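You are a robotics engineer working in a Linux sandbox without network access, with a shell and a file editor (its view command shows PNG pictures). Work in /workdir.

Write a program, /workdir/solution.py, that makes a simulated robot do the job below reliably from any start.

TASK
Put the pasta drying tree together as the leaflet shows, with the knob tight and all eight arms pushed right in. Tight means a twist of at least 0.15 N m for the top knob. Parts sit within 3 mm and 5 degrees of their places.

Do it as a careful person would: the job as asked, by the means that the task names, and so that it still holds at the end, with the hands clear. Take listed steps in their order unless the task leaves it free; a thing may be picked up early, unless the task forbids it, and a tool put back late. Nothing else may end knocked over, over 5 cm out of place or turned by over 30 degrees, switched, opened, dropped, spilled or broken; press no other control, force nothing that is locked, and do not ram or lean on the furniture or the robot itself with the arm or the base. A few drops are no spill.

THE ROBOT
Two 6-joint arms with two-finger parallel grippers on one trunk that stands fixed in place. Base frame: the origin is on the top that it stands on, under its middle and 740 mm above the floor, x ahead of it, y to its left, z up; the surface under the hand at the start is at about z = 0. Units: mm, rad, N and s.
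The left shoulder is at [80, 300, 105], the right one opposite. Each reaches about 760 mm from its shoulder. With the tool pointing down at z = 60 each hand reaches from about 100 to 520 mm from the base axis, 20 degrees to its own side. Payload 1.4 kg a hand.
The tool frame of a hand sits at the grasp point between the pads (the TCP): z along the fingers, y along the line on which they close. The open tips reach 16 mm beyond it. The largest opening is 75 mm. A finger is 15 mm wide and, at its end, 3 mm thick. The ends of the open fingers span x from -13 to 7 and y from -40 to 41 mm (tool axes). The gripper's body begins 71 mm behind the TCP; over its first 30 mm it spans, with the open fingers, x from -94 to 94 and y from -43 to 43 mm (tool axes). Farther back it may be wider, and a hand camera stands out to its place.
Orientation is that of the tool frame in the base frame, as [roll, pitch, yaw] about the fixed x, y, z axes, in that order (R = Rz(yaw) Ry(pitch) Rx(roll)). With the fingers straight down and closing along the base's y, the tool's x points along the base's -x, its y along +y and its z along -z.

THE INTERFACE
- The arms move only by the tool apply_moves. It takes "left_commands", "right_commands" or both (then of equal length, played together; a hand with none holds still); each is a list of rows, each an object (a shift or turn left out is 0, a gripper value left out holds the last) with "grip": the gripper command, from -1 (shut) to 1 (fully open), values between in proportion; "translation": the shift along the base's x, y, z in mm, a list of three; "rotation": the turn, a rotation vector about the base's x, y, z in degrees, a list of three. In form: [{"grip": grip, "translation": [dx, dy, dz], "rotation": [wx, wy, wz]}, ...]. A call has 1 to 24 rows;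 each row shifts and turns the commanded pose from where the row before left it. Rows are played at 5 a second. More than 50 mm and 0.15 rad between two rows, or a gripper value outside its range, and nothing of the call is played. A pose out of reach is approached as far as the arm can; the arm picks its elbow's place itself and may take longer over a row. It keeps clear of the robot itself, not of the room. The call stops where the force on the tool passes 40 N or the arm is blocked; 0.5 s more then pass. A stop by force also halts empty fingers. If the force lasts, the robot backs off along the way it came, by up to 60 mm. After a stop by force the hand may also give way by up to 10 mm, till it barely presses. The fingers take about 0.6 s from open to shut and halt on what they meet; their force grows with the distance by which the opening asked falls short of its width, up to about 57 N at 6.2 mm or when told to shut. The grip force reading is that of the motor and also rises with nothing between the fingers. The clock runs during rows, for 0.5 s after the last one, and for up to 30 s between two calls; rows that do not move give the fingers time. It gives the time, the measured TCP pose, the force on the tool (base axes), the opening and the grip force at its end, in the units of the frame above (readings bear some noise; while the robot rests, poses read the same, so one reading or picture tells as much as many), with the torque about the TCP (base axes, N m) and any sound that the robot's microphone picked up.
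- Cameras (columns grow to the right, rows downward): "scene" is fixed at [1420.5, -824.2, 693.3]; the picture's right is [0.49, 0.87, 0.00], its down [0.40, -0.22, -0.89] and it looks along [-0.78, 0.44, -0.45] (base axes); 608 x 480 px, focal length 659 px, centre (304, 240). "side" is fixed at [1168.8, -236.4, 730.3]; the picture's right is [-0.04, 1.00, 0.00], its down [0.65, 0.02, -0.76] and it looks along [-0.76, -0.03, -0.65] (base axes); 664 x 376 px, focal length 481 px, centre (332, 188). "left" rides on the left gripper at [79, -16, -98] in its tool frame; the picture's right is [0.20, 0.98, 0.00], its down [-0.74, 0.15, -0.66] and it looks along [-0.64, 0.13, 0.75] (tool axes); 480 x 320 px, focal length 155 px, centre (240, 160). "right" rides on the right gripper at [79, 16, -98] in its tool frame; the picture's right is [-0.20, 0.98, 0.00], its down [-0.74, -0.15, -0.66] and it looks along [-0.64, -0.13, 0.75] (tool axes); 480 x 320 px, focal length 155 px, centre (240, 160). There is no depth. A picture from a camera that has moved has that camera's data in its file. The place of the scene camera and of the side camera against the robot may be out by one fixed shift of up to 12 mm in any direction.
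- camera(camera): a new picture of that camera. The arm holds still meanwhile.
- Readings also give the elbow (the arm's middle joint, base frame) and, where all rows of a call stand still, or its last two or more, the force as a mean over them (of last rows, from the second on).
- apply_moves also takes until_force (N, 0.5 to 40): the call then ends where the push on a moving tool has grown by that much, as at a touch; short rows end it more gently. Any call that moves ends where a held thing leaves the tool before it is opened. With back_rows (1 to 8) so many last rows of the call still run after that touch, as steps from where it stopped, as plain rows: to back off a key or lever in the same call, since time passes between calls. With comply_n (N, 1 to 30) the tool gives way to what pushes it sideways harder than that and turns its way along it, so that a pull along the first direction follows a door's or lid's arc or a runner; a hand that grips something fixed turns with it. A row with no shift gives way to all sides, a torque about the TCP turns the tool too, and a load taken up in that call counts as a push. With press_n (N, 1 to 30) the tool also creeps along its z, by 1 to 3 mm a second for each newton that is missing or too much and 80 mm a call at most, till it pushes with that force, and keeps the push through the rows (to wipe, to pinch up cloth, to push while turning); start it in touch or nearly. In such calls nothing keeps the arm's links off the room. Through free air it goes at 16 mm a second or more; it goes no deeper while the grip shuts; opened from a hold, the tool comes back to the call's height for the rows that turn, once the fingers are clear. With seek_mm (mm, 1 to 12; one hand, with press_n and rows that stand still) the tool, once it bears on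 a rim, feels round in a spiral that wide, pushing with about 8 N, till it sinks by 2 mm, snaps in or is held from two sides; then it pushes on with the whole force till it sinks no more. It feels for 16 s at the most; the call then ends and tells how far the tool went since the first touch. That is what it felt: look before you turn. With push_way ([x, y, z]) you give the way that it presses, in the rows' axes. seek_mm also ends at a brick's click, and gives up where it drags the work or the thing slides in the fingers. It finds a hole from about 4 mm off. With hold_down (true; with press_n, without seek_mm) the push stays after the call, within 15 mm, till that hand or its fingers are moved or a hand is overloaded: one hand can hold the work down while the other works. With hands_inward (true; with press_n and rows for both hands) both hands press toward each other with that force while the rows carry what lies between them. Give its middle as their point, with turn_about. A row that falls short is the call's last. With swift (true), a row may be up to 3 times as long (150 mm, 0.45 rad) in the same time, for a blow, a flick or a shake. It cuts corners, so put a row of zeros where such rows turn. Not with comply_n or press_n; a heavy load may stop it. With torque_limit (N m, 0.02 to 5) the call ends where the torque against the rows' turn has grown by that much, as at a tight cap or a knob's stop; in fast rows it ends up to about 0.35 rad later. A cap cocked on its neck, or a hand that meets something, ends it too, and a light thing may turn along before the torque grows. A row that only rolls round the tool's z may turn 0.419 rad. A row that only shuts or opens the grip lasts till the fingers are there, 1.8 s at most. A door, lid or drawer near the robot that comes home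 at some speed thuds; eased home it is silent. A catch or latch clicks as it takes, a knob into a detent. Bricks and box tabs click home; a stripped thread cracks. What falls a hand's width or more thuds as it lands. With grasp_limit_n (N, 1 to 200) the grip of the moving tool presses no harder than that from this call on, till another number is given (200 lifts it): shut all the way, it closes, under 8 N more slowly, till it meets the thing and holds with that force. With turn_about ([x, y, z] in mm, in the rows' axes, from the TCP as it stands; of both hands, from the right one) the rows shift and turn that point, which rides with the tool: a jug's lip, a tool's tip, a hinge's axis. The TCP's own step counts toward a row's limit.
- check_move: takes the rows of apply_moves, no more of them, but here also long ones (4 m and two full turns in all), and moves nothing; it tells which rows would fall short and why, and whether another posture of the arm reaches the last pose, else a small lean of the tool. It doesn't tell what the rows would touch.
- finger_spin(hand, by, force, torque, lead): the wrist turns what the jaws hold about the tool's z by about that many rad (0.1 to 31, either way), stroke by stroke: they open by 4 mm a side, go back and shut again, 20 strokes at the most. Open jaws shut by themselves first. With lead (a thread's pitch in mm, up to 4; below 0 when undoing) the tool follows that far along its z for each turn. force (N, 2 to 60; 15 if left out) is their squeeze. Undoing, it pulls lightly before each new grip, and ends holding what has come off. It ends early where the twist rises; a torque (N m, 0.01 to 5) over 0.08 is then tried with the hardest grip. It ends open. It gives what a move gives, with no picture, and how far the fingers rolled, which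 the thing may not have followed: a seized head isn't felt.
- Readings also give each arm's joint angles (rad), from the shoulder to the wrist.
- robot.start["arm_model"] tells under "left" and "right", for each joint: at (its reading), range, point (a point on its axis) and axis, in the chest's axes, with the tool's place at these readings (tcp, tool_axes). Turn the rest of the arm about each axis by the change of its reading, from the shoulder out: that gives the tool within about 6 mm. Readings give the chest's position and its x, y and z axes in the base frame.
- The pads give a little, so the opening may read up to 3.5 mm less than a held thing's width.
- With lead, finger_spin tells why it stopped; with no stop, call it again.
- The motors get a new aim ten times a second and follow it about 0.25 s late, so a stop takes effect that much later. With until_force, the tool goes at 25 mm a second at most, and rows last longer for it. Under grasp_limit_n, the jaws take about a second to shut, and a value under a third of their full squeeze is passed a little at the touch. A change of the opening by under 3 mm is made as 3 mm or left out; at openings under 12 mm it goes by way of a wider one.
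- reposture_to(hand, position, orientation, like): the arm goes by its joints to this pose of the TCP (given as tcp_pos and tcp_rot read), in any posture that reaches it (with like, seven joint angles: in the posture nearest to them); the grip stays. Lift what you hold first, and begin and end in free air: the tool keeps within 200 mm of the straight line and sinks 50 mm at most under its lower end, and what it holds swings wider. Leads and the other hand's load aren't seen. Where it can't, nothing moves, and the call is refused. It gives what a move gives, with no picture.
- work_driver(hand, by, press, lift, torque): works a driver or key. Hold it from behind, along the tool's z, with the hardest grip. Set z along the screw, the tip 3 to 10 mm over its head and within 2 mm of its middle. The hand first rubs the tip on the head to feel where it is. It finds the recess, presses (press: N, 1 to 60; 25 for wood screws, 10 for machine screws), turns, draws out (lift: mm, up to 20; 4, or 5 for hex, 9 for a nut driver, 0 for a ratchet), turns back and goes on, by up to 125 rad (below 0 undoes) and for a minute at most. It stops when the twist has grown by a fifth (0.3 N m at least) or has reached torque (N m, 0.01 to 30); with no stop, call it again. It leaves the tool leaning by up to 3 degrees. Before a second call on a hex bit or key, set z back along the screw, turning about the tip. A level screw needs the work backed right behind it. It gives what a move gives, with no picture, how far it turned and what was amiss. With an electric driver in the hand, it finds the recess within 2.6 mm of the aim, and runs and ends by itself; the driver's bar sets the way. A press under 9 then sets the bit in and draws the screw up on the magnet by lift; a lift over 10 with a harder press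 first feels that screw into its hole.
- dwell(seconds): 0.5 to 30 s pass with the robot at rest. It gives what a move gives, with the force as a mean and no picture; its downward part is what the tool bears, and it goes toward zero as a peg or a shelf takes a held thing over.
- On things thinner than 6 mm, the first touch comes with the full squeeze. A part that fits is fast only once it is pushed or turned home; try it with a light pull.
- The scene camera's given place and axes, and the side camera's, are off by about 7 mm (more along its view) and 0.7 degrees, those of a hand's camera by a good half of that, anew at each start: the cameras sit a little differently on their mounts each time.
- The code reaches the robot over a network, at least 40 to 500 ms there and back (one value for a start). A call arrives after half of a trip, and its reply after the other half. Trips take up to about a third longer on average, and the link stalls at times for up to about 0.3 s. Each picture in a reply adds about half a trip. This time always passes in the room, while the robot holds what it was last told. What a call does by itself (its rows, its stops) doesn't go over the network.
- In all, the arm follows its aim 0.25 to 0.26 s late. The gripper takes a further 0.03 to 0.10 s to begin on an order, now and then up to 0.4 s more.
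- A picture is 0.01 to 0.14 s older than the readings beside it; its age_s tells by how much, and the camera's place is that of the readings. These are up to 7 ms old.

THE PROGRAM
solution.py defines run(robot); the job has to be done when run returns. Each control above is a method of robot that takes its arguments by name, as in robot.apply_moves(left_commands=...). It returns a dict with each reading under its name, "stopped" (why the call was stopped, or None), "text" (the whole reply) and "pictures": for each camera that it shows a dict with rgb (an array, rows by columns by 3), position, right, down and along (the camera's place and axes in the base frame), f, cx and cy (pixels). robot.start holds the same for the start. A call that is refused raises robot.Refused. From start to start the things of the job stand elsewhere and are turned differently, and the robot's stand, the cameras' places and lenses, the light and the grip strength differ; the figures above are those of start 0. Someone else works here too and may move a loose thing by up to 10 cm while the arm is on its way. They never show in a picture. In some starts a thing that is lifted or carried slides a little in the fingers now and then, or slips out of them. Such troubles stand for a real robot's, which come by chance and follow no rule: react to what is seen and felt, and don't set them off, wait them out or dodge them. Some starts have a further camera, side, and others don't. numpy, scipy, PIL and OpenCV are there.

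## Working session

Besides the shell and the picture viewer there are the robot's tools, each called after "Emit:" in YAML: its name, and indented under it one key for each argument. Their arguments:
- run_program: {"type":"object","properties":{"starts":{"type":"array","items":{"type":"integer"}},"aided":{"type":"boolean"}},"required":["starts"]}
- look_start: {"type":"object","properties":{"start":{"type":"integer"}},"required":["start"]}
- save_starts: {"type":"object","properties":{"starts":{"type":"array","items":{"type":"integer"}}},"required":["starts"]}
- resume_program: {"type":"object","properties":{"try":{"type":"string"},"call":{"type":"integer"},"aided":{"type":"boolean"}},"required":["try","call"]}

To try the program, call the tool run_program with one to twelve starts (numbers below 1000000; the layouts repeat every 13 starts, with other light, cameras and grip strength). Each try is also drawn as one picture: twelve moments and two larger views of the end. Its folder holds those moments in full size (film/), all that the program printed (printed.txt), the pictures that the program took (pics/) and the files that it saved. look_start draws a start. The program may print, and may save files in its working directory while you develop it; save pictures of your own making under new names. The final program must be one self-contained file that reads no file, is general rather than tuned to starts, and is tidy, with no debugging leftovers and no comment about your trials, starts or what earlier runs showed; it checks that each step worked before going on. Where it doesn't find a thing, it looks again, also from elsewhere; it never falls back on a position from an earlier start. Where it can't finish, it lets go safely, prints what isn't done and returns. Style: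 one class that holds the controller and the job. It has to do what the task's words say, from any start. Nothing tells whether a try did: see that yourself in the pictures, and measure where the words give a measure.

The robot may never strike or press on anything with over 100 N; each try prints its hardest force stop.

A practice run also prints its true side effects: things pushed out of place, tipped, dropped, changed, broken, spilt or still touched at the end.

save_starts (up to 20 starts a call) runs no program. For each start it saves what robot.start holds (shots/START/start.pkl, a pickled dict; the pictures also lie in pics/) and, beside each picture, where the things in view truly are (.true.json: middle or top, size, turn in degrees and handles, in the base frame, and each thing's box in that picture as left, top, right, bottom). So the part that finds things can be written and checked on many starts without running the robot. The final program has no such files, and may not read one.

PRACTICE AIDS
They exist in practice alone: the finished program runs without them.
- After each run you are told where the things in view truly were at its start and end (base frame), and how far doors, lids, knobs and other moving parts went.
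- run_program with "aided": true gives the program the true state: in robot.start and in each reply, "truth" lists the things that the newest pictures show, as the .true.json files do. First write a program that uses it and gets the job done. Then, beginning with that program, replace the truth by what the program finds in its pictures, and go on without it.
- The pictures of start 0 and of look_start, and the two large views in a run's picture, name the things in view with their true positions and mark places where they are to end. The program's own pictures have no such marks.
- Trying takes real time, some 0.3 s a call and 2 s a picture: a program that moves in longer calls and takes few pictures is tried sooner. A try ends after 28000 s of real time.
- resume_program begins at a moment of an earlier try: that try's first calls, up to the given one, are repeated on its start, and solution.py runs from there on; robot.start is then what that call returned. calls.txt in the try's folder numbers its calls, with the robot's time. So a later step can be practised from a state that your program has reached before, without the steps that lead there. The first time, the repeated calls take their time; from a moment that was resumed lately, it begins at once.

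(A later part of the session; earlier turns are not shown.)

```bash
cd /workdir && cat src/room.py src/picture.py
```

```text
# ---------------------------------------------------------------- where the arms can go

JOINT_REACH = np.array([450, 420, 330, 240, 180, 110.0])


class Room:
    """The table, what stands on it besides the parts, and the free ways between these."""

    CELL, CORNER, CELLS, TALLEST = 10.0, np.array([-400.0, -1100.0, 0.0]), (140, 160), 290
    FOOTPRINTS = (((0, 0), 75), (BASE['left'][:2], 125), (BASE['right'][:2], 125))
    LEEWAY, ELBOW_ROOM, BODY_ROOM = 5 * DEG, 12, 5

    def __init__(self, world, rng):
        self.world, self.rng = world, rng
        self.views, self.refused = [], {hand: [] for hand in HANDS}
        self.forgive()
        self.cells = self.CORNER[:2] + self.CELL * np.indices(self.CELLS).transpose(1, 2, 0)
        self.top, self.table, self.wall = None, np.zeros(self.CELLS), (EX, -200.0)
        self.set_heights(np.full(self.CELLS, self.TALLEST))

    def forgive(self):
        """Forgets the postures in which a step has failed, the extra room that the robot has asked for, and the slack
        that a tight grasp has been allowed."""
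        self.shunned, self.slack = {hand: [] for hand in HANDS}, 0
        self.elbow_room, self.body_room = self.ELBOW_ROOM, self.BODY_ROOM

    def set_heights(self, heights):
        self.heights = heights #D
        filled = (np.arange(40) * self.CELL <= heights[..., None]) & (heights[..., None] > 0)
        self.space = (ndimage.distance_transform_edt(~filled, self.CELL) - self.CELL).astype(np.float32)

    def lookup(self, field, points):
        cells = (points - self.CORNER[:field.ndim]) / self.CELL
        return ndimage.map_coordinates(field, np.moveaxis(cells, -1, 0), order=1, mode='nearest')

    def note(self, name, picture):
        """Keeps what a picture tells of free space: wherever table or wood shows, nothing else stands."""
        table = picture.colours['table'] > 0.5
        other = (~table & (picture.colours['wood'] < 0.5)).astype(np.uint8)
        broad = cv2.morphologyEx(other, cv2.MORPH_OPEN, np.ones((5, 5)))
        drawn = cv2.morphologyEx(broad & (picture.colours['robot'] < 0.5), cv2.MORPH_CLOSE, np.ones((21, 21)))
        free = table | ((broad | drawn) == 0)
        kinds = np.where(self.world.covered(name, picture), 0, 1 + free + table).astype(np.uint8)
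        self.views.append((name, self.world.joints.get(name), picture.f, picture.centre, kinds))

    def leaflet(self, solid, rim, facing):
        """The least and the greatest height of each cell, given that the leaflet leans back from its lower edge;
        that is sought among some cells."""
        edges = (shift(*self.cells[rim].T)[:, None] @ rz(facing + np.arange(-30, 31, 2) * DEG)).reshape(-1, 4, 4)
        strip = np.transpose(grid((8, 16, 30), np.arange(-200, 201, 25), 0))
        behind, before = (self.lookup(solid * 1.0, carry(edges, k * strip)[..., :2]).mean(1) for k in (-1, 1))
        self.leaflet_fit = (behind - before).max(), edges[(behind - before).argmax()] #D
        if np.max(behind - before, initial=0) < 0.7:
            return np.zeros(self.CELLS), np.full(self.CELLS, self.TALLEST)
        edge = edges[np.argmax(behind - before)]
        ahead, aside = np.moveaxis((self.cells - edge[:2, 3]) @ edge[:2, :2], -1, 0)
        slope, near = np.clip(24 - 2 * ahead, 0, self.TALLEST), np.abs(ahead + 5) < 145
        return slope * (near & (np.abs(aside) < 210)), np.where(near & (np.abs(aside) < 350), slope, self.TALLEST)

    def votes(self, levels):
        """For each cell and level, how many noted pictures show it blocked, before wood and before the table."""
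        voxels = np.concatenate([np.repeat(self.cells[:, :, None], len(levels), 2),
                                 np.broadcast_to(levels[:, None], self.CELLS + (len(levels), 1))], -1)
        votes = np.zeros((4,) + voxels.shape[:3], np.int16)
        for name, q, f, centre, kinds in self.views:
            camera = self.world.cameras[name].pose
            seen = apply(inv(camera if q is None else self.world.arm(name, q)[0] @ camera), voxels)
            pixels = np.rint(centre + f * seen[..., :2] / np.maximum(seen[..., 2:], 1e-3))
            shown = (seen[..., 2] > 30) & np.all((pixels >= 0) & (pixels < kinds.shape[::-1]), -1)
            shown &= (norm(seen) < 750) | (q is None)
            kind = np.zeros(shown.shape, np.uint8)
            kind[shown] = kinds[tuple(pixels[shown].astype(int).T[::-1])]
            votes += kind == np.arange(4)[:, None, None, None]
        return votes[1:]

    def outline(self, green):
        """How far each cell lies inside the table's top, given those that show its colour."""
        labels, _ = ndimage.label(ndimage.binary_closing(green, np.ones((5, 5))))
        near = labels[(norm(self.cells - [150, -150]) < 250) & (labels > 0)]
        corners = np.int32(hull(np.argwhere(labels == np.bincount(near, minlength=1).argmax())[:, ::-1]))
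        return ndimage.distance_transform_edt(cv2.fillConvexPoly(np.zeros(self.CELLS, np.uint8), corners, 1), self.CELL)

    def remap(self):
        """Carves the fixed obstacles out of all noted pictures. The table's outline is taken from the first ones,
        which look down from high enough to tell it from the walls."""
        levels = np.arange(0, self.TALLEST, 20)
        blocked, wood, table = self.votes(levels)
        green = ndimage.binary_opening(table[..., 0] > 0.5 * (wood + blocked)[..., 0], np.ones((3, 3)))
        if self.top is None:
            self.top = self.outline(green)
        top, standing = self.top > 0, wood + table <= 0.2 * blocked
        spots = self.cells[top]
        front = unit(np.linalg.eigh(np.cov(spots.T))[1][:, 0])
        front = min((rz(a)[:2, :2] @ front * np.sign(front[0]) for a in np.arange(-12, 13) * DEG),
                    key=lambda way: np.ptp(spots @ way))
        depth, side = self.cells @ front - min(spots @ front), front[::-1] * [-1, 1]
        inside = np.minimum(self.cells @ side - min(spots @ side), max(spots @ side) - self.cells @ side)
        behind = (depth < 400) & (inside > 0)
        own = np.any([norm(self.cells - centre) < radius for centre, radius in self.FOOTPRINTS], 0)
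        solid = ndimage.binary_opening(standing[..., 0] & ~own & (top | behind), np.ones((5, 5)))
        # A glossy thing mirrors the table at its foot, and shows only higher up.
        glossy = (standing & (blocked > 1))[..., :4].any(2) & ~own & behind & (inside > 70)
        bodies = solid | ndimage.binary_opening(glossy, np.ones((5, 5)))
        overhang = ndimage.binary_dilation(bodies, np.ones((11, 11))) & ~own
        standing &= solid[..., None] | (overhang[..., None] & (blocked > 1))
        standing = ndimage.binary_opening(standing, np.ones((3, 3, 1)))
        rim = solid & (depth > 150) & ndimage.binary_dilation(green, iterations=2)
        least, most = self.leaflet(solid, rim, np.arctan2(front[1], front[0]))
        heights = np.clip(((standing & (levels < most[..., None])) * (levels + 20)).max(2), least, most)
        self.wall = np.r_[front, 0], min(spots @ front)
        self.set_heights(heights)
        self.table = ndimage.distance_transform_edt(top & ~own & (heights == 0), self.CELL) - self.CELL

    def scene(self, skip=()):
        parts = self.world.parts + [body for body in self.world.bodies if body.haunts]
        return [(part.shape, self.world.place(part)) for part in parts if part not in skip]

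    @staticmethod
    def own_room(hand, q, carried):
        """The distance from an arm to the trunk and the other base, and from what it carries to its own shoulder."""
        frames = chain(hand, q)
        centres, radii = arm_balls(frames, carried)
        fixed = [(np.eye(4), capsule) for capsule in TRUNK] + [(pose(p=BASE[OTHER[hand]]), c) for c in PLINTH]
        own = [(pose(p=BASE[hand]), capsule) for capsule in PLINTH] + list(zip(frames, SHOULDER))
        return np.min([(to_segment(centres[:, some], *np.moveaxis(carry(T, np.array([a, b], float)), -2, 0))
                        - 0.8 * radii[some]).min(1) - r
                       for some, capsules in ((slice(None), fixed), (slice(len(carried)), own))
                       for T, (a, b, r) in capsules], 0)

    def rooms(self, hand, q, carried, scene, others=()):
        """The room round an arm at these joint angles: of the hand and of the links to the things about, to the
        robot's body, and to other balls. With no scene, only the robot counts."""
        if len(q) > 400:
            return np.concatenate([self.rooms(hand, part, carried, scene, others)
                                   for part in np.array_split(q, len(q) // 400 + 1)])
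        centres, radii = arm_balls(chain(hand, q), carried)
        things, arm = np.full((2,) + centres.shape[:2], 999.0)
        if scene is not None:
            things = np.min([centres[..., 2], self.lookup(self.space, centres) - 3,
                             centres @ self.wall[0] - self.wall[1] - 10], 0)
        flat, sizes = centres.reshape(-1, 3), np.tile(radii, len(q))
        squares = dot(flat, flat)

        def within(middle, reach):
            return np.flatnonzero(squares - 2 * flat @ middle + middle @ middle < (sizes + reach + 45) ** 2)
        for shape, T in scene or ():
            near = within(apply(T, shape.middle), shape.radius)
            things.flat[near] = np.minimum(things.flat[near], to_boxes(apply(inv(T), flat[near]), shape.boxes))
        for at, extents in others:
            for some in np.array_split(np.arange(len(at)), len(at) // 24 + 1):
                middle = at[some].mean(0)
                near = within(middle, max(norm(at[some] - middle) + extents[some]) + self.elbow_room)
                apart = (distances(at[some], flat[near]) - extents[some, None]).min(0)
                arm.flat[near] = np.minimum(arm.flat[near], apart - self.elbow_room)
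        body = self.own_room(hand, q, carried)
        if (close := body < 45).any():
            read = self.world.rough_readings(hand, fk(hand, q[close]))
            body[close] = np.minimum(self.own_room(hand, read, carried),
                                     self.own_room(hand, read + self.world.errors[hand][World.OFFSET], carried) + 5)
        body = 2 * (body - self.body_room)
        for refused in self.refused[hand]:
            body = np.minimum(body, norm((q - refused) * JOINT_REACH) - 25)
        things, n = things - radii, len(carried)
        return np.stack([things[:, :n].min(1), things[:, n:].min(1), body, (arm - radii).min(1)], 1).clip(None, 45)

    def route(self, start, goal, free, margin=22.0):
        """Joint angles to go by, in straight stretches that keep clear; None if there is no way."""
        ends = np.array([start, goal])
        at_ends = free(ends)

        def passable(a, b):
            q = np.linspace(a, b, int(norm((b - a) * JOINT_REACH) / 14) + 2)
            away = distances(q * JOINT_REACH, ends * JOINT_REACH)[..., None]
            wanted = np.minimum(margin, (np.minimum(at_ends, 0.6 * at_ends) - 1.5 + 0.08 * away).min(1))
            return np.all(free(q[::5]) > wanted[::5]) and np.all(free(q) > wanted)
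        if passable(start, goal):
            return ends
        for count, spread in ((150, 0.25), (400, 0.45), (900, 0.7)):
            share = np.clip(self.rng.uniform(-0.4, 1.4, (count, 1)), 0, 1)
            nodes = start + share * (goal - start) + spread * self.rng.uniform(0.3, 1.2, (count, 1)) * (
                self.rng.standard_normal((count, 6)) * [0.7, 0.7, 0.9, 1, 1, 1] - [0, 0.6, 0.4, 0, 0, 0])
            nodes = nodes[leeway(nodes) > 1.5 * self.LEEWAY]
            nodes = np.vstack([ends, nodes[free(nodes).min(1) > margin][:160]])
            lengths = distances(nodes * JOINT_REACH, nodes * JOINT_REACH) + 30
            proven = set()
            for _ in range(count):
                costs, before = dijkstra(lengths, indices=0, return_predecessors=True)
                if np.isinf(costs[1]):
                    break
                path = [1]
                while path[-1]:
                    path.append(before[path[-1]])
                for step in zip(path, path[1:]):
                    if step not in proven and not passable(*nodes[list(step)]):
                        lengths[step] = lengths[step[::-1]] = 0
                        break
                    proven.add(step)
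                else:
                    return nodes[path[::-1]]
        return None

    def viewpoints(self, hand, target, near, far, liking, count=9000):
        """Joint angles from which the hand's camera shows a point, best first. liking rates the camera's place."""
        rng, mount = self.rng, self.world.cameras[hand].pose
        away = unit(rng.standard_normal((count, 3)))
        away[:, 2] = np.abs(away[:, 2]) * 1.15 - 0.15
        away, distance = unit(away), rng.uniform(near, far, count)
        ray = unit(np.stack([rng.uniform(-0.8, 0.8, count), rng.uniform(-0.7, -0.3, count), np.ones(count)], 1))

        def frame(z, hint):
            x = unit(np.cross(hint, z))
            return pose(np.stack([x, np.cross(z, x), z], -1))
        camera = moved(frame(-away, rng.standard_normal((count, 3))) @ inv(frame(ray, EY)),
                       target + away * distance[:, None])
        q = ik(hand, camera @ inv(mount))
        keep = (leeway(q) > 1.6 * self.LEEWAY) & (q[:, 2] > 38 * DEG)
        cost = (2 * (distance - near) / (far - near) + ray[:, 0] ** 2 - liking(away)
                + norm((q - self.world.joints[hand]) * JOINT_REACH) / 900)[keep]
        return q[keep][np.argsort(cost)]


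# ---------------------------------------------------------------- pictures

def ramp(value, zero, one):
    return np.clip((value - zero) / (one - zero), 0, 1)


class Picture:
    """A camera picture with its pinhole model; the pose has x right, y down and z along the view."""

    WAYS = 8

    def __init__(self, shot):
        self.image = cv2.GaussianBlur(np.asarray(shot['rgb'], np.float32), (0, 0), 0.6)
        self.f = shot['f']
        self.centre = np.array([shot['cx'] - 0.5, shot['cy'] - 0.5])
        self.size = np.array(self.image.shape[1::-1])
        u, _, vt = np.linalg.svd(np.stack([shot['right'], shot['down'], shot['along']], 1))
        self.pose = pose(u @ vt, shot['position'])
        red, green, blue = np.log(self.image + 4).transpose(2, 0, 1)
        self.tones = np.stack([red - green, blue - green, green], -1)
        self.gain = 1 / np.clip(cv2.blur(self.image.mean(2), (5, 5)) / 80, 0.35, 1)
        across, down = (cv2.Sobel(self.image, cv2.CV_32F, i, 1 - i) * self.gain[..., None] / 8 for i in (1, 0))
        xx, xy, yy = (np.sum(a * b, 2) for a, b in ((across, across), (across, down), (down, down)))
        steps = [np.sqrt(np.abs(np.cos(a) ** 2 * xx + np.sin(2 * a) * xy + np.sin(a) ** 2 * yy), dtype=np.float32)
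                 for a in circle(self.WAYS) / 2]
        self.edges = np.array([cv2.GaussianBlur(ramp(step - steps[i - self.WAYS // 2], 1.0, 9.0), (0, 0), 1.0)
                               for i, step in enumerate(steps)])
        self.colours = {}

    def classify(self, table):
        """Tells wood, table and robot apart, given the table's tones in this camera."""
        red, blue, light = (self.tones - np.float32(table)).transpose(2, 0, 1)
        glare = ramp(self.image[..., 0], 238, 248) * ramp(blue, 0.09, 0.03)
        wood = np.maximum(glare, ramp(red - 0.7 * blue, 0.2, 0.34) * ramp(red, 0.1, 0.2))
        self.colours = {'wood': wood, 'pale': wood * ramp(light, -2.6, -2.1),
                        'dark': np.maximum(wood * ramp(light, 0.2, -0.1), ramp(light, -0.9, -1.3)),
                        'robot': ramp(light, 0.0, -0.4) * ramp(red, 0.42, 0.32),
                        'table': ramp(np.hypot(red, 0.8 * blue), 0.11, 0.07) * ramp(light, -1.3, -1.0)}

    def project(self, points):
        return self.centre + self.f * points[..., :2] / np.maximum(points[..., 2:], 1e-3)

    def inside(self, pixels, border=2):
        return np.all((pixels >= border) & (pixels <= self.size - 1 - border), -1)

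    def sample(self, image, pixels):
        pixels = np.ascontiguousarray(pixels, np.float32)
        return cv2.remap(image, pixels, None, cv2.INTER_LINEAR, borderMode=cv2.BORDER_REPLICATE)

    def covered(self, hidden, step):
        """The pixels behind which points are hidden, tried in steps of some pixels."""
        coarse = np.stack(np.meshgrid(*[np.arange(0, n, step) for n in self.size]), -1)
        rays = unit(np.concatenate([coarse - self.centre, np.full(coarse.shape[:2] + (1,), self.f)], -1))
        mask = hidden(3000 * rays.reshape(-1, 3)).reshape(coarse.shape[:2])
        return cv2.resize(np.uint8(mask), None, fx=step, fy=step)[:self.size[1], :self.size[0]] > 0

    def on_plane(self, camera, height=0.0):
        """Where each pixel's ray meets a level plane; far away if it doesn't."""
        flat = (np.stack(np.meshgrid(*map(np.arange, self.size)), -1) - self.centre) / self.f
        rays = flat @ camera[:3, :2].T + camera[:3, 2]
        return camera[:2, 3] + rays[..., :2] * (camera[2, 3] - height) / np.maximum(-rays[..., 2:], 1e-3)


class Outline:
    """The edges that a shape shows in a picture, and their fit to that picture."""

    def __init__(self, picture, shape, X, hidden):
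        """X is the shape's pose in the camera's frame; hidden tells which points there other things cover."""
        self.picture, self.shape = picture, shape
        eye = inv(X)[:3, 3]
        P, D, out = shape.contours(eye)
        seen = apply(X, P)
        pixels = picture.project(seen)
        length = norm(picture.project(apply(X, P + D)) - pixels)
        keep = np.flatnonzero((seen[:, 2] > 20) & picture.inside(pixels, 4) & (length > 0.05))
        spacing = max(1.5, length[keep].sum() / 260)
        keep = keep[np.diff(np.cumsum(length[keep]) // spacing, prepend=-1) > 0]
        keep = keep[~shape.hides(eye, P[keep])]
        keep = keep[~hidden(seen[keep])]
        self.points, self.steps, self.outward = P[keep], D[keep], out[keep]
        self.lengths = np.maximum(length[keep], spacing)
        self.outer = self.outward.any(1)
        self.length = self.lengths.sum()

    def at(self, X):
        """Pixels, outward normals, and how the pixels follow a small move of the shape."""
        picture, seen = self.picture, apply(X, self.points)
        pixels = picture.project(seen)
        lens = np.concatenate([np.tile(picture.f * np.eye(2), (len(seen), 1, 1)),
                               (picture.centre - pixels)[..., None]], 2) @ X[:3, :3] / seen[:, 2, None, None]
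        normals = unit(np.einsum('nij,nj->ni', lens, self.steps))[:, ::-1] * [1, -1]
        normals[np.einsum('ni,nij,nj->n', normals, lens, self.outward) < 0] *= -1
        return pixels, normals, np.concatenate([lens, np.cross(self.points[:, None], lens)], 2)

    def spread(self, X, cov):
        """The ways in which the pose is unsure (columns, one sigma each), and the pixels that each amounts to."""
        _, normals, flow = self.at(X)
        rows = np.einsum('ni,nij->nj', normals, flow)
        root = np.linalg.cholesky(cov + 1e-12 * np.eye(6))
        sizes, ways = np.linalg.eigh(root.T @ rows.T @ rows @ root / len(rows))
        return root @ ways, np.sqrt(sizes.clip(0))

    def guesses(self, X, cov, rng):
        """The few poses within the uncertainty at which the outline lies best on edges."""
        ways, sizes = self.spread(X, cov)
        if sizes[-1] < 0.7:
            return [X]
        picture, some = self.picture, slice(None, None, 1 + len(self.points) // 70)
        pixels, normals, flow = (a[some] for a in self.at(X))
        draws = 1.3 * rng.standard_normal((int(min(9000, 3 * np.prod(1 + 3 * sizes))), 6)) * (sizes > 0.35)
        draws[0] = 0
        shifted = pixels + (draws @ (flow @ ways).reshape(-1, 6).T).reshape(len(draws), -1, 2)
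        u, v = np.clip(np.rint(shifted).astype(np.int32), 0, picture.size - 1).transpose(2, 0, 1)
        way = np.rint(np.arctan2(normals[:, 1], normals[:, 0]) / np.pi * picture.WAYS).astype(int) % picture.WAYS
        colour = picture.sample(picture.colours[self.shape.colour], shifted - 1.5 * normals * self.outer[some, None])
        score = np.mean((0.25 + picture.edges[way, v, u]) * colour, 1) - 0.004 * np.sum(draws ** 2, 1)
        found = []
        for _ in range(3):
            best = draws[score.argmax()]
            found.append(X @ twist(ways @ best))
            score[norm((draws - best) * sizes) < 2.5] = -1
            if score.max() < 0:
                break
        return found

    def offsets(self, pixels, normals, reach):
        """How far along its normal each point finds an edge, and how clear that edge is."""
        picture, along = self.picture, np.arange(-reach - 1, reach + 1.1, 0.5)
        profile = picture.sample(picture.image, pixels[:, None] + along[:, None] * normals[:, None])
        step = norm(profile[:, 2:] - profile[:, :-2]) * picture.sample(picture.gain, pixels[:, None])
        peaks = (step[:, 1:-1] >= step[:, :-2]) & (step[:, 1:-1] > step[:, 2:])
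        score = np.minimum(step[:, 1:-1], 30) * peaks * np.exp(-0.5 * (along[2:-2] / reach) ** 2)
        i, j = np.arange(len(score)), score.argmax(1)
        a, b, c = step[i, j], step[i, j + 1], step[i, j + 2]
        offset = along[j + 2] + np.clip(0.25 * (a - c) / np.minimum(a - 2 * b + c, -1e-6), -0.5, 0.5)
        inner = pixels + (offset - np.outer((1.5, 3), self.outer))[..., None] * normals
        colour = picture.sample(picture.colours[self.shape.colour], inner).max(0)
        return offset, ramp(score[i, j], 4, 14) * ramp(colour, 0.1, 0.5)

    def refine(self, X, prior, cov, reaches):
        """Draws the pose onto the edges. Gives it, the share of edges found, and what they tell of prior's error."""
        stiffness = np.linalg.inv(cov + 1e-12 * np.eye(6))
        for reach in reaches:
            pixels, normals, flow = self.at(X)
            offset, clear = self.offsets(pixels, normals, reach)
            rows, so_far, x = np.einsum('ni,nij->nj', normals, flow), untwist(inv(prior) @ X), np.zeros(6)
            for _ in range(3):
                weight = clear * np.minimum(self.lengths, 3) / (1 + ((offset - rows @ x) * 2.5 / reach) ** 2) ** 2
                information, pull = rows.T @ (rows * weight[:, None]), rows.T @ (weight * offset)
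                x = np.linalg.solve(information + stiffness, pull - stiffness @ so_far)
            X = X @ twist(x)
        worth = self.lengths * np.where(self.outer, 1, 0.35)
        share = np.sum(worth * ramp(clear, 0, 0.5) * ramp(np.abs(offset - rows @ x), 1.2, 0.6)) / worth.sum()
        return X, share, information, information @ so_far + pull


def match(picture, shape, X, cov, hidden, rng, outline=None):
    """Fits a shape whose pose in the camera's frame is about X. Gives what refine gives and the edges' length."""
    outline = outline or Outline(picture, shape, X, hidden)
    if outline.length < 20:
        return None
    fits = [outline.refine(guess, X, cov, (3, 2)) for guess in outline.guesses(X, cov, rng)]
    best = max(fits, key=lambda fit: fit[1])[0]
    if gap(best, X)[0] > 0.7 or gap(best, X)[1] > DEG:
        outline = Outline(picture, shape, best, hidden)
    return (*outline.refine(best, X, cov, (2, 1.5, 1.5)), outline.length) if outline.length >= 20 else None
```

```bash
cd /workdir && cat src/world.py && cat tmp/n1.py tmp/n2.py tmp/g5.py tmp/rep.py tmp/hdr.py tmp/ed.py
```

```text
# ---------------------------------------------------------------- what is known of the world

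class Body:
    """A part or a camera. Its pose is held relative to its parent: the table (None), a hand or another body."""

    def __init__(self, name, shape, T, parent, state):
        self.name, self.shape, self.pose, self.parent, self.state = name, shape, T, parent, state
        self.play = np.zeros((6, 6))
        self.found = self.fitted = self.strayed = self.haunts = False
        self.misses = 0

    @property
    def known(self):
        return self.found and self.misses < 2

    def stack(self):
        """The body and those that it rests on."""
        return [self] + (self.parent.stack() if isinstance(self.parent, Body) else [])

    def root(self):
        return self.stack()[-1]


class World:
    """A Kalman filter over the errors of the arms, the cameras' mounts and the places of the parts."""

    # An arm's errors: its mount, and for each joint an offset, flex, play and an unforeseeable rest; link lengths.
    MOUNT, OFFSET, FLEX, PLAY, SLOP, LENGTHS = (slice(6 * i, 6 * i + 6) for i in range(6))
    SLOP_SIGMA = np.array([0.12, 0.08, 0.08, 0.12, 0.15, 0.2]) * DEG
    ARM_SIGMA = np.r_[sigmas(2.5, 0.25), np.array([1, 1.5, 1.5, 2, 2, 2]) * DEG, np.full(6, 1e-4 * DEG),
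                      np.full(6, 0.15 * DEG), SLOP_SIGMA, np.full(6, 0.7)]

    def __init__(self, start, rng):
        self.rng = rng
        self.cov = np.diag(np.tile(self.ARM_SIGMA, 2) ** 2)
        stand = np.vstack([np.vstack([adjoint(pose(p=-BASE[hand])), np.zeros((30, 6))]) for hand in HANDS])
        self.cov += stand @ np.diag(sigmas(2, (0.8, 0.8, 0.1)) ** 2) @ stand.T
        self.errors = {hand: np.zeros(36) for hand in HANDS}
        self.joints = {hand: ik(hand, read_pose(start, hand)) for hand in HANDS}
        self.opening = {hand: start[hand + '_gripper_width'] for hand in HANDS}
        self.bodies, self.cameras, self.mounts, self.hints = [], {}, {}, {}
        self.table_tones, self.calibrations = {}, dict.fromkeys(HANDS, 0)
        for name, shot in sorted(start['pictures'].items(), key=lambda item: item[0] in HANDS):
            T = Picture(shot).pose
            if name in HANDS:
                self.mounts[name] = inv(read_pose(start, name)) @ T
                self.cameras[name] = self.add(name, None, self.mounts[name], sigmas((2.7, 2.7, 4.5), 0.3), name)
            else:
                self.cameras[name] = self.add(name, None, T, sigmas((8, 8, 12), 0.6))
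        self.part = {name: self.add(name, shape) for name, shape in (
            ('lower foot', foot_shape(False)), ('upper foot', foot_shape(True)), ('post', post_shape()),
            ('pale hub', hub_shape('pale', 0)), ('collar', collar_shape()),
            ('dark hub', hub_shape('dark', np.pi / 4)), ('knob', knob_shape()))}
        dowel, racks = dowel_shape(), [self.add('rack', rack_shape()) for _ in range(2)]
        self.dowels = [self.add('dowel', dowel, shift(x, 0, 18) @ rx(np.pi / 2), sigmas((0.5, 0.3, 1.5), 0.3), rack)
                       for rack in racks for x in (-48, -16, 16, 48)]

    def add(self, name, shape, T=np.eye(4), sigma=np.zeros(6), parent=None):
        body = Body(name, shape, T, parent, slice(len(self.cov), len(self.cov) + 6))
        self.cov = np.pad(self.cov, (0, 6))
        self.cov[body.state, body.state] = body.play = scatter(sigma)
        self.bodies.append(body)
        return body

    @property
    def parts(self):
        """The things whose place is known."""
        return [body for body in self.bodies if body.root().found]

    @staticmethod
    def arm_state(hand):
        return slice(0, 36) if hand == 'left' else slice(36, 72)

    def mount(self, hand):
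        """The move by which an arm's base is off."""
        base = pose(p=BASE[hand])
        return base @ twist(self.errors[hand][self.MOUNT]) @ inv(base)

    def arm(self, hand, q):
        """The tool's true pose at these readings, and how it moves with each of the arm's errors."""
        e, load = self.errors[hand], weight_torques(chain(hand, q))
        lean = np.tanh(load / 50)
        links = LINKS.copy()
        stretched = ((1, 0), (2, 0), (2, 2), (3, 0), (3, 2), (4, 2))
        links[tuple(zip(*stretched))] += e[self.LENGTHS]
        base, mount = pose(p=BASE[hand]), self.mount(hand)
        bent = q + e[self.OFFSET] + e[self.FLEX] * load + e[self.PLAY] * lean + e[self.SLOP]
        frames = [mount @ F for F in chain(hand, bent, links)]
        turns = screws(frames)
        slides = np.array([np.r_[frames[i - 1][:3, axis], 0, 0, 0] for i, axis in stretched]).T
        return frames[-1], np.hstack([adjoint(mount @ base), turns, turns * load, turns * lean, turns, slides])

    def readings_for(self, hand, T):
        """The joint readings at which the tool truly has this pose."""
        q = wanted = ik(hand, T)
        for _ in range(3):
            q = q + wanted - ik(hand, self.arm(hand, q)[0])
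        return q

    def rough_readings(self, hand, tools):
        """The same for many poses at once, allowing only for the largest errors."""
        return ik(hand, inv(self.mount(hand)) @ tools) - self.errors[hand][self.OFFSET]

    def place(self, thing):
        """The pose of a body or a hand in the base frame."""
        if thing is None:
            return np.eye(4)
        if thing in HANDS:
            return self.arm(thing, self.joints[thing])[0]
        return self.place(thing.parent) @ thing.pose

    def sway(self, thing):
        """The small move, in the base frame, that each error in the state gives a body or a hand."""
        if isinstance(thing, Body):
            J = self.sway(thing.parent)
            J[:, thing.state] = adjoint(self.place(thing))
            return J
        J = np.zeros((6, len(self.cov)))
        if thing:
            J[:, self.arm_state(thing)] = self.arm(thing, self.joints[thing])[1]
        return J

    def relative(self, body, to):
        """How the errors move a body against another thing, in the body's own frame."""
        return adjoint(inv(self.place(body))) @ (self.sway(body) - self.sway(to))

    def doubt(self, body, to=None):
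        H = self.relative(body, to)
        return H @ self.cov @ H.T

    def read(self, hand, q):
        """Takes new joint readings. The farther a joint has gone, the less is known of its slop."""
        change = np.abs(q - self.joints[hand])
        kept = np.exp(-change / 0.3 - 0.25 * np.tanh(change / (0.4 * DEG)))
        rows = np.arange(72)[self.arm_state(hand)][self.SLOP]
        self.errors[hand][self.SLOP] *= kept
        self.cov[rows] *= kept[:, None]
        self.cov[:, rows] *= kept
        self.cov[rows, rows] += self.SLOP_SIGMA ** 2 * (1 - kept ** 2)
        self.joints[hand] = q

    def loosen(self, body, sigma, frame=None):
        """Allows for an unknown move of a body, in its own axes or about another frame."""
        about = np.eye(4) if frame is None else inv(self.place(body)) @ frame
        self.cov[body.state, body.state] += scatter(sigma, about)

    def jog(self, body, scale=1.0):
        """Allows for a nudge, by which a body and those that it rests on have moved within their play."""
        for link in body.stack():
            self.cov[link.state, link.state] += link.play * (scale if link is body.root() else min(scale, 1.5)) ** 2

    def hold(self, body, hand):
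        """Lets a body move with a hand from now on."""
        H = self.relative(body, hand)
        body.pose, body.parent = inv(self.place(hand)) @ self.place(body), hand
        self.cov[body.state] = H @ self.cov
        self.cov[:, body.state] = self.cov @ H.T
        body.play = scatter(sigmas((1, 0.1, 1), (0.4, 1.5, 0.4)), inv(body.pose))
        body.found, body.fitted = True, False

    def reset(self, body, parent, T, sigma, play):
        """Forgets where a body was and puts it at a pose relative to a parent."""
        body.pose, body.parent, body.play, body.found, body.misses = T, parent, play, True, 0
        self.cov[body.state] = 0
        self.cov[:, body.state] = 0
        self.loosen(body, sigma)

    def lay(self, body, T, sigma):
        """Takes a body to lie on the table at about this pose."""
        level, body.haunts = pose(p=apply(T, body.shape.middle)), False
        self.reset(body, None, T, sigmas(0.2, 0.1), scatter(sigmas((1, 1, 0), (0, 0, 0.7)), inv(T) @ level))
        self.loosen(body, sigma, level)

    def lose(self, body):
        """Gives up a body's place, and so that of all that rests on it. If it rested on another, it may still be
        there, and stays an obstacle until it is found."""
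        body.haunts = isinstance(body.parent, Body)
        self.reset(body, None, self.place(body), np.zeros(6), body.play)
        body.found, body.fitted, body.strayed = False, False, True

    def correct(self, H, information, pull):
        """A Kalman step for a measurement of H times the errors, in information form."""
        spread = self.cov @ H.T
        gain = spread @ np.linalg.inv(np.eye(len(H)) + information @ H @ spread)
        step = gain @ pull
        self.cov -= gain @ information @ spread.T
        self.cov = (self.cov + self.cov.T) / 2
        for hand in HANDS:
            self.errors[hand] += step[self.arm_state(hand)]
        for body in self.bodies:
            body.pose = body.pose @ twist(step[body.state])

    def constrain(self, body, to, frame, wanted, sigma):
        """Takes it as known that a frame on a body has the wanted pose, in the axes with a finite sigma."""
        T = self.place(body) @ frame
        information = np.diag(1 / sigma ** 2)
        self.correct(adjoint(inv(frame)) @ self.relative(body, to), information, information @ untwist(inv(T) @ wanted))

    def arm_balls(self, hand):
        return arm_balls(chain(hand, ik(hand, self.place(hand))), hand_balls(hand, self.opening[hand]))

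    def screen(self, name, without=(), camera=None):
        """A test of which points in a camera's frame are hidden from it by the robot or by parts."""
        arms = [hand for hand in HANDS if camera is None or hand != name]
        camera = self.place(self.cameras[name]) if camera is None else camera
        eye, fingers = camera[:3, 3], 2 * len(FINGER_BALLS)
        covers = [(part.shape, inv(self.place(part)), -0.3) for part in self.parts if part not in without]
        covers += [(fingers_shape(round(self.opening[hand], 1)),
                    self.cameras[hand].pose @ inv(camera) if hand == name else inv(self.place(hand)),
                    1.2 if hand == name else 2.5) for hand in HANDS if hand not in without]
        balls = np.vstack([STAND_BALLS] + [np.column_stack(self.arm_balls(hand))[fingers:] for hand in arms])
        centres, radii = balls[:, :3], balls[:, 3]
        apart = norm(centres - eye) > radii + 25

        def hidden(points):
            points = apply(camera, points)
            mask = (to_segment(centres[apart], eye, points) < radii[apart]).any(1)
            for shape, back, grow in covers:
                mask[~mask] = shape.hides(apply(back, eye), apply(back, points[~mask]), grow)
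            return mask
        return hidden

    def shows(self, hand, tool, points):
        """The share of the points that a hand's camera would have in view, or in front of it, from a tool pose."""
        camera = tool @ self.cameras[hand].pose
        seen = apply(inv(camera), points)
        within = (np.abs(seen[:, 0]) < 1.35 * seen[:, 2]) & (np.abs(seen[:, 1]) < 0.93 * seen[:, 2])
        return np.mean(within & ~self.screen(hand, camera=camera)(seen - 24 * unit(seen)))

    def covered(self, name, picture):
        """The pixels in which the robot sees itself."""
        return picture.covered(self.screen(name, self.parts), 4)

    def develop(self, name, shot):
        """Makes a picture ready for matching, and takes the arm's readings from it. Until a camera has had a good
        look at the table, the least red tone just in front of the robot is taken for the table's."""
        picture = Picture(shot)
        if name in HANDS:
            self.read(name, ik(name, picture.pose @ inv(self.mounts[name])))
        count, tones = self.table_tones.get(name, (1000, (-0.19, -0.17, 4.8)))
        if count < 15000:
            near = norm(picture.on_plane(self.place(self.cameras[name])) - [170, -170]) < 270
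            shown = picture.tones[near & ~self.covered(name, picture) & (picture.tones[..., 2] > 3.7)]
            table = shown[shown[:, 0] < np.percentile(shown[:, 0], 25) + 0.05] if len(shown) else shown
            if len(table) > count:
                self.table_tones[name] = count, tones = len(table), np.median(table, 0)
        picture.classify(tones)
        return picture

    def take(self, H, fit, X, floor):
        """Corrects the filter by a fit, allowing for errors that all its edges have in common."""
        view = adjoint(inv(X))
        distance = norm(X[:3, 3])
        common = np.diag(floor ** 2) + view @ np.diag(sigmas((0, 0, 0.003 * distance), 0.04) ** 2) @ view.T
        soften = np.linalg.inv(np.eye(6) + fit[2] @ common)
        self.correct(H, soften @ fit[2], soften @ fit[3])

    def see_fingers(self, hand, picture):
        """Learns how a hand's camera sits from where it shows the fingers."""
        camera = self.cameras[hand]
        H, X = -adjoint(inv(self.place(hand))) @ (self.sway(camera) - self.sway(hand)), inv(camera.pose)
        fit = match(picture, fingers_shape(round(self.opening[hand], 1)), X, H @ self.cov @ H.T,
                    self.screen(hand, [hand]), self.rng)
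        if fit and fit[1] > 0.7:
            self.take(H, fit, X, sigmas(1.2, 0.6))
            self.calibrations[hand] += 1

    def together(self, parts):
        """The shape of some parts as they lie, in the first one's frame."""
        back = inv(self.place(parts[0]))
        return Group([(part.shape, back @ self.place(part)) for part in parts]) if parts[1:] else parts[0].shape

    def family(self, root):
        """A body and all that rests on it."""
        return [root] + [body for body in self.bodies if root in body.stack()[1:]]

    def see_parts(self, name, picture, parts, share=0.6, length=20, floor=sigmas(0.15, 0.15)):
        """Matches parts as one, and takes the fit if that share of their edges is found. Gives the share found,
        or None if too little is in view."""
        camera, T = self.cameras[name], self.place(parts[0])
        X = inv(self.place(camera)) @ T
        H = adjoint(inv(T)) @ (np.mean([self.sway(part) for part in parts], 0) - self.sway(camera))
        fit = match(picture, self.together(parts), X, H @ self.cov @ H.T + scatter(sigmas(0.2, 0.2)),
                    self.screen(name, parts), self.rng)
        self.fits[parts[0] if len(parts) < 2 or parts[0].name == 'rack' and floor[0] < 1 else self.cameras[name]] = fit and (round(fit[1], 2), round(fit[4])) #D
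        if not fit or fit[4] < max(length, 45 * (fit[1] <= share)):
            return None
        if fit[1] > share:
            self.take(H, fit, X, floor)
        return fit[1]

    def see(self, name, picture):
        """Corrects the filter by all that a picture shows, the clearest things first. Gives the parts seen."""
        if name in HANDS and self.calibrations[name] < 3 and self.opening[name] > 70:
            self.see_fingers(name, picture)
        camera = self.cameras[name]
        back = inv(self.place(camera))

        def rank(part):
            seen = apply(back @ self.place(part), part.shape.edges[::9, 0])
            shown = (seen[:, 2] > 20) & picture.inside(picture.project(seen))
            return np.sum(shown / np.maximum(norm(seen), 80) ** 2) * (0.1 if part.name == 'dowel' else 1)

        def blur(part):
            H = adjoint(shift(*-part.shape.middle))[:3] @ self.relative(part, camera)
            distance = norm(apply(back @ self.place(part), part.shape.middle))
            return picture.f * np.sqrt(np.trace(H @ self.cov @ H.T)) / distance
        self.fits, self.events = {}, [] #D
        ranks = {part: rank(part) for part in self.parts}
        shown = sorted((part for part in ranks if ranks[part] > 0), key=ranks.get, reverse=True)
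        lying = [part for part in shown if part.root().parent is None]
        unsure = min(map(blur, lying), default=0)
        if unsure > 1.2 and (self.see_parts(name, picture, lying, 0.5, 150, sigmas(2, 0.5)) or 0) <= 0.5 and unsure > 5:
            return set()
        self.unsure = unsure #D
        racks = list(dict.fromkeys(part.parent for part in lying if part.root().name == 'rack'))
        groups = [self.family(rack) for rack in racks]
        groups = [[part] for part in shown if part.name != 'dowel'] + groups + [[p] for p in shown if p.name == 'dowel']
        shares = {group[0]: self.see_parts(name, picture, group) for group in groups}
        for group in groups:
            part = group[0]
            if shares[part] is not None and shares[part] <= 0.6 and part.parent not in racks:
                cov = self.cov.copy()
                was, first = self.place(part), self.fits[part] #D
                self.jog(part, 4)
                if (self.see_parts(name, picture, group, 0.75, 50 + 40 * len(group)) or 0) > 0.75:
                    shares[part] = 1
                    self.events.append(('nudged', part.name, first, self.fits[part], untwist(inv(was) @ self.place(part)) * U)) #D
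                else:
                    self.cov = cov
            if shares[part] is not None:
                part.misses = 0 if shares[part] > 0.6 else part.misses + (shares[part] < 0.45)
        self.discover(name, picture)
        return {part for part in shares if (shares[part] or 0) > 0.6}

    def finder(self, name, picture, sought):
        camera, J = self.cameras[name], self.sway(self.cameras[name])
        return Finder(picture, self.place(camera), J @ self.cov @ J.T, self.screen(name, sought))

    def discover(self, name, picture):
        """Looks for what isn't found, or is missed at its place, among the patches that nothing known explains."""
        roots = [body for body in self.bodies if body.shape and body.parent is None]
        sought = [body for body in roots if not body.known]
        if not sought:
            return
        camera = self.cameras[name]
        unsure = [part for root in sought for part in self.family(root)]
        finder = partial(self.finder, name, picture, unsure)
        kinds = {'dowel': self.dowels[0].shape,
                 **{body.name: self.together(self.family(body)) for body in roots + sought[::-1]}}
        self.hints[name] = []
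        for outline, tone in list(finder().patches([(p.shape, self.place(p)) for p in self.parts if p not in unsure])):
            kind, T, fit = finder().identify(outline, tone, kinds, self.rng) or (None, None, None)
            body = next((body for body in sought if body.name == kind), None)
            if body:
                self.events.append(('found', kind, round(fit[1], 2), body.found, apply(T, kinds[kind].middle))) #D
                self.lay(body, T, Finder.ANYWHERE)
                self.take(self.relative(body, camera), fit, inv(self.place(camera)) @ T, sigmas(0.5, 0.5))
                sought.remove(body)
            else:
                self.hints[name].append(finder().ground(centroid(outline), 15))
exec(open('/workdir/tmp/rep.py').read())
np.set_printoptions(precision=0,suppress=True)
for ck,upto in ((637,651),(712,745)):
    d=replayer('042_start49',ck,upto); W=d.world; R=d.room; say=d.say; d.say=lambda *a: a[0] in('FAILURE','PAIR') and say(*a)
    orr=Room.route; cases=[]
    def route(self,start,goal,free,margin=22.):
        p=orr(self,start,goal,free,margin)
        if p is None: print('  NO',free.args[0],start/DEG,goal/DEG,free(np.array([start,goal])).tolist(),'other',W.joints[OTHER[free.args[0]]]/DEG); cases.append((start,goal,free))
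        return p
    Room.route=route
    try: d.assemble()
    except Stop as e: print(e)
    Room.route=orr
    for s,g,free in cases[:1]:
        print('retries',[R.route(s,g,free) is not None for _ in range(6)],[R.route(s,g,free,12) is not None for _ in range(6)])
        print('to park',[R.route(s,p,free) is not None for p in d.PARKED['left'][:3]],'from park',[R.route(p,g,free) is not None for p in d.PARKED['left'][:3]])
print(d.held, W.place(W.part['post'])[:3,3])
h='left'; dw=d.held[h]
for n in (400,4000):
    g,c=d.twins(h,d.spots(dw,n),d.UP); print(n,np.isfinite(c).sum(),c.min(),g[c.argmin()][:3,3])
for s,x in d.arms.items():
    if not x and s[0]=='pale hub': print(s,d.twins(h,*d.aim_at(s))[1].min(),d.mouth(s)[:3,2]*100)
exec(open('/workdir/tmp/hdr.py').read())
np.set_printoptions(precision=0,suppress=True)
d=restored('042_start49',727); W=d.world; R=d.room; h='left'; dw=d.held[h]; s=('pale hub',3)
g=d.twin(h,*d.aim_at(s)); T=g@inv(dw.pose); way=d.aim_at(s)[1]
tools=[moved(T,47*unit(way)),T,T@shift(z=-58)]
print([ (ik(h,t)/DEG,t[:3,3]) for t in tools])
res=d.arm_at(h,tools); P=d.PARKED['right']
rooms=R.rooms('right',P,d.carried('right',75),R.scene(),[res])
for p,r in zip(P,rooms):
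    c,rad=arm_balls(chain('right',p),hand_balls('right',75)); D=distances(c,res[0])-rad[:,None]-res[1]; i,j=np.unravel_index(D.argmin(),D.shape)
    print(p/DEG,r,i,c[i],j%(len(res[1])//3),res[0][j])
exec(open('/workdir/tmp/rep.py').read())
def shots(d,ks):
    t=d.tape
    for k in ks:
        s=t.shots[sorted(t.shots)[k-1]]; n=s['n']; r=t.log[max(j for j in t.log if j<n and t.log[j][0]=='apply_moves')][1]
        for h in HANDS: d.world.read(h,ik(h,read_pose(r,h))); d.world.opening[h]=r[h+'_gripper_width']
        yield s['cam'],d.world.develop(s['cam'],dict(s,rgb=cv2.imread(t.files[k-1])[...,::-1].copy()))
S='/workdir/solution.py'
if 1:
    d=replayer('041_start40',1112,1124,S); W=d.world; x=d.arms['pale hub',0]
    for dw in d.arms.values(): W.loosen(dw,sigmas((0,0,2.5),0))
    for c,p in shots(d,range(336,341)):
        W.loosen(x,sigmas(0,(2,.5,0)),d.mouth(('pale hub',0))@shift(z=-8)); W.see(c,p); print(W.fits.get(x),d.depth(('pale hub',0),x),untwist(inv(d.aim_at(('pale hub',0))[0])@W.place(x))*U)
    for ck,ks in ((558,range(152,155)),(572,range(161,164)),(740,range(239,242))):
        import re; ck=max(k for k in (int(re.findall(r'ck_(\d+)',f)[0]) for f in glob.glob('runs/041_start48/ck_*')) if k<=ck)
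        d=replayer('041_start48',ck,9999,S); W=d.world; x=W.dowels[4 if ck<700 else 3]; T0=x.pose
        for c,p in shots(d,ks):
            seen=x in W.see(c,p); print(ck,W.fits.get(x),untwist(inv(T0)@x.pose)*U)
            if not seen: W.loosen(x,sigmas((2.5,2.5,1),(2,2,0)))
    for mv in ((0,0,0),(50,0,30),(-30,40,-20),(60,-60,10),(0,25,45),(20,10,5)):
        d=replayer('041_start40',1112,1124,S); W=d.world; f=W.part['lower foot']; T0=W.place(f); f.pose=moved(T0@rz(mv[2]*DEG),(*mv[:2],0)); f.misses=2
        for c,p in shots(d,range(341,345)):
            if c not in HANDS: W.see(c,p); print(mv,c,f.known,untwist(inv(T0)@W.place(f))*U,W.events[:2])
"""exact offline replay of a dev run from a checkpoint: d=replayer(run,ck,upto[,source]); d.assemble() raises Stop at call upto"""
exec(open('/workdir/tools_dev.py').read())
import glob
class Stop(BaseException): pass
class Tape:
    Refused=KeyError
    def __init__(s,run,n,upto):
        s.run=run; L=pickle.load(open(f'/workdir/runs/{run}/log.pkl','rb')); s.start=L['start']; s.log={k:(name,r) for k,name,r in L['log']}; s.shots={x['n']:x for x in L['shots']}; s.n=n; s.upto=upto; s.args={}
        s.files=sorted((f for f in glob.glob(f'/workdir/runs/{run}/pics/*.png') if '/000_' not in f),key=lambda f:int(f.split('/')[-1].split('_')[0])); s.order={x['n']:i for i,x in enumerate(L['shots'])}
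        s.lines={int(l.split()[1]):l for l in open(f'/workdir/runs/{run}/log.txt') if l.startswith('  | ')}
    def __getattr__(s,name):
        if name.startswith('__'): raise AttributeError(name)
        def f(**kw):
            s.n+=1; s.args[s.n]=kw
            if s.n>s.upto or s.log[s.n][0]!=name: raise Stop((s.n,name,s.log.get(s.n,[0])[0]))
            r=dict(s.log[s.n][1],text=s.lines.get(s.n,''))
            if name=='camera': r['pictures']={kw['camera']:dict(s.shots[s.n],rgb=cv2.imread(s.files[s.order[s.n]])[...,::-1].copy())}
            return r
        return f
def replayer(run,ck,upto,source=None):
    exec(compile(open(source or f'/workdir/runs/{run}/solution.py').read().replace("open('log.txt', 'w')","sys.stdout"),source or f'/workdir/runs/{run}/solution.py','exec'),globals())
    tape=Tape(run,ck,upto); d=Dev(tape); d.checkpoint=lambda n:None; d.tape=tape
    if ck: d.restore(f'/workdir/runs/{run}/ck_{ck}.pkl'); d.reply=tape.log[max(k for k in tape.log if k<=ck and tape.log[k][0] in ('apply_moves','dwell'))][1]
    return d
exec(open('/workdir/tools_dev.py').read())
src=open('/workdir/solution.py').read().replace("open('log.txt', 'w')","sys.stdout"); exec(compile(src,'/workdir/solution.py','exec'))
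class Fake: Refused=Exception
def offline(run):
    L=load(run); rb=Fake(); rb.start=L['start']; d=Dev(rb); d.cheat(); W=d.world
    for c in ('scene','side'): p=W.develop(c,rb.start['pictures'][c]); W.see(c,p); d.room.note(c,p)
    for sh in L['shots'][:12]: p=replay(W,sh); W.see(sh['cam'],p); d.room.note(sh['cam'],p)
    d.room.remap(); return d
def restored(run,tag):
    rb=Fake(); rb.start=pickle.load(open(f'/workdir/runs/{run}/log.pkl','rb'))['start']; d=Dev(rb); d.restore(f'/workdir/runs/{run}/ck_{tag}.pkl'); return d
def sub(f,a,b,n=1):
    f='/workdir/src/'+f+'.py'; s=open(f).read(); assert s.count(a)==n,(f,a,s.count(a)); open(f,'w').write(s.replace(a,b))
def add(f,b): open('/workdir/src/'+f+'.py','a').write(b)
```

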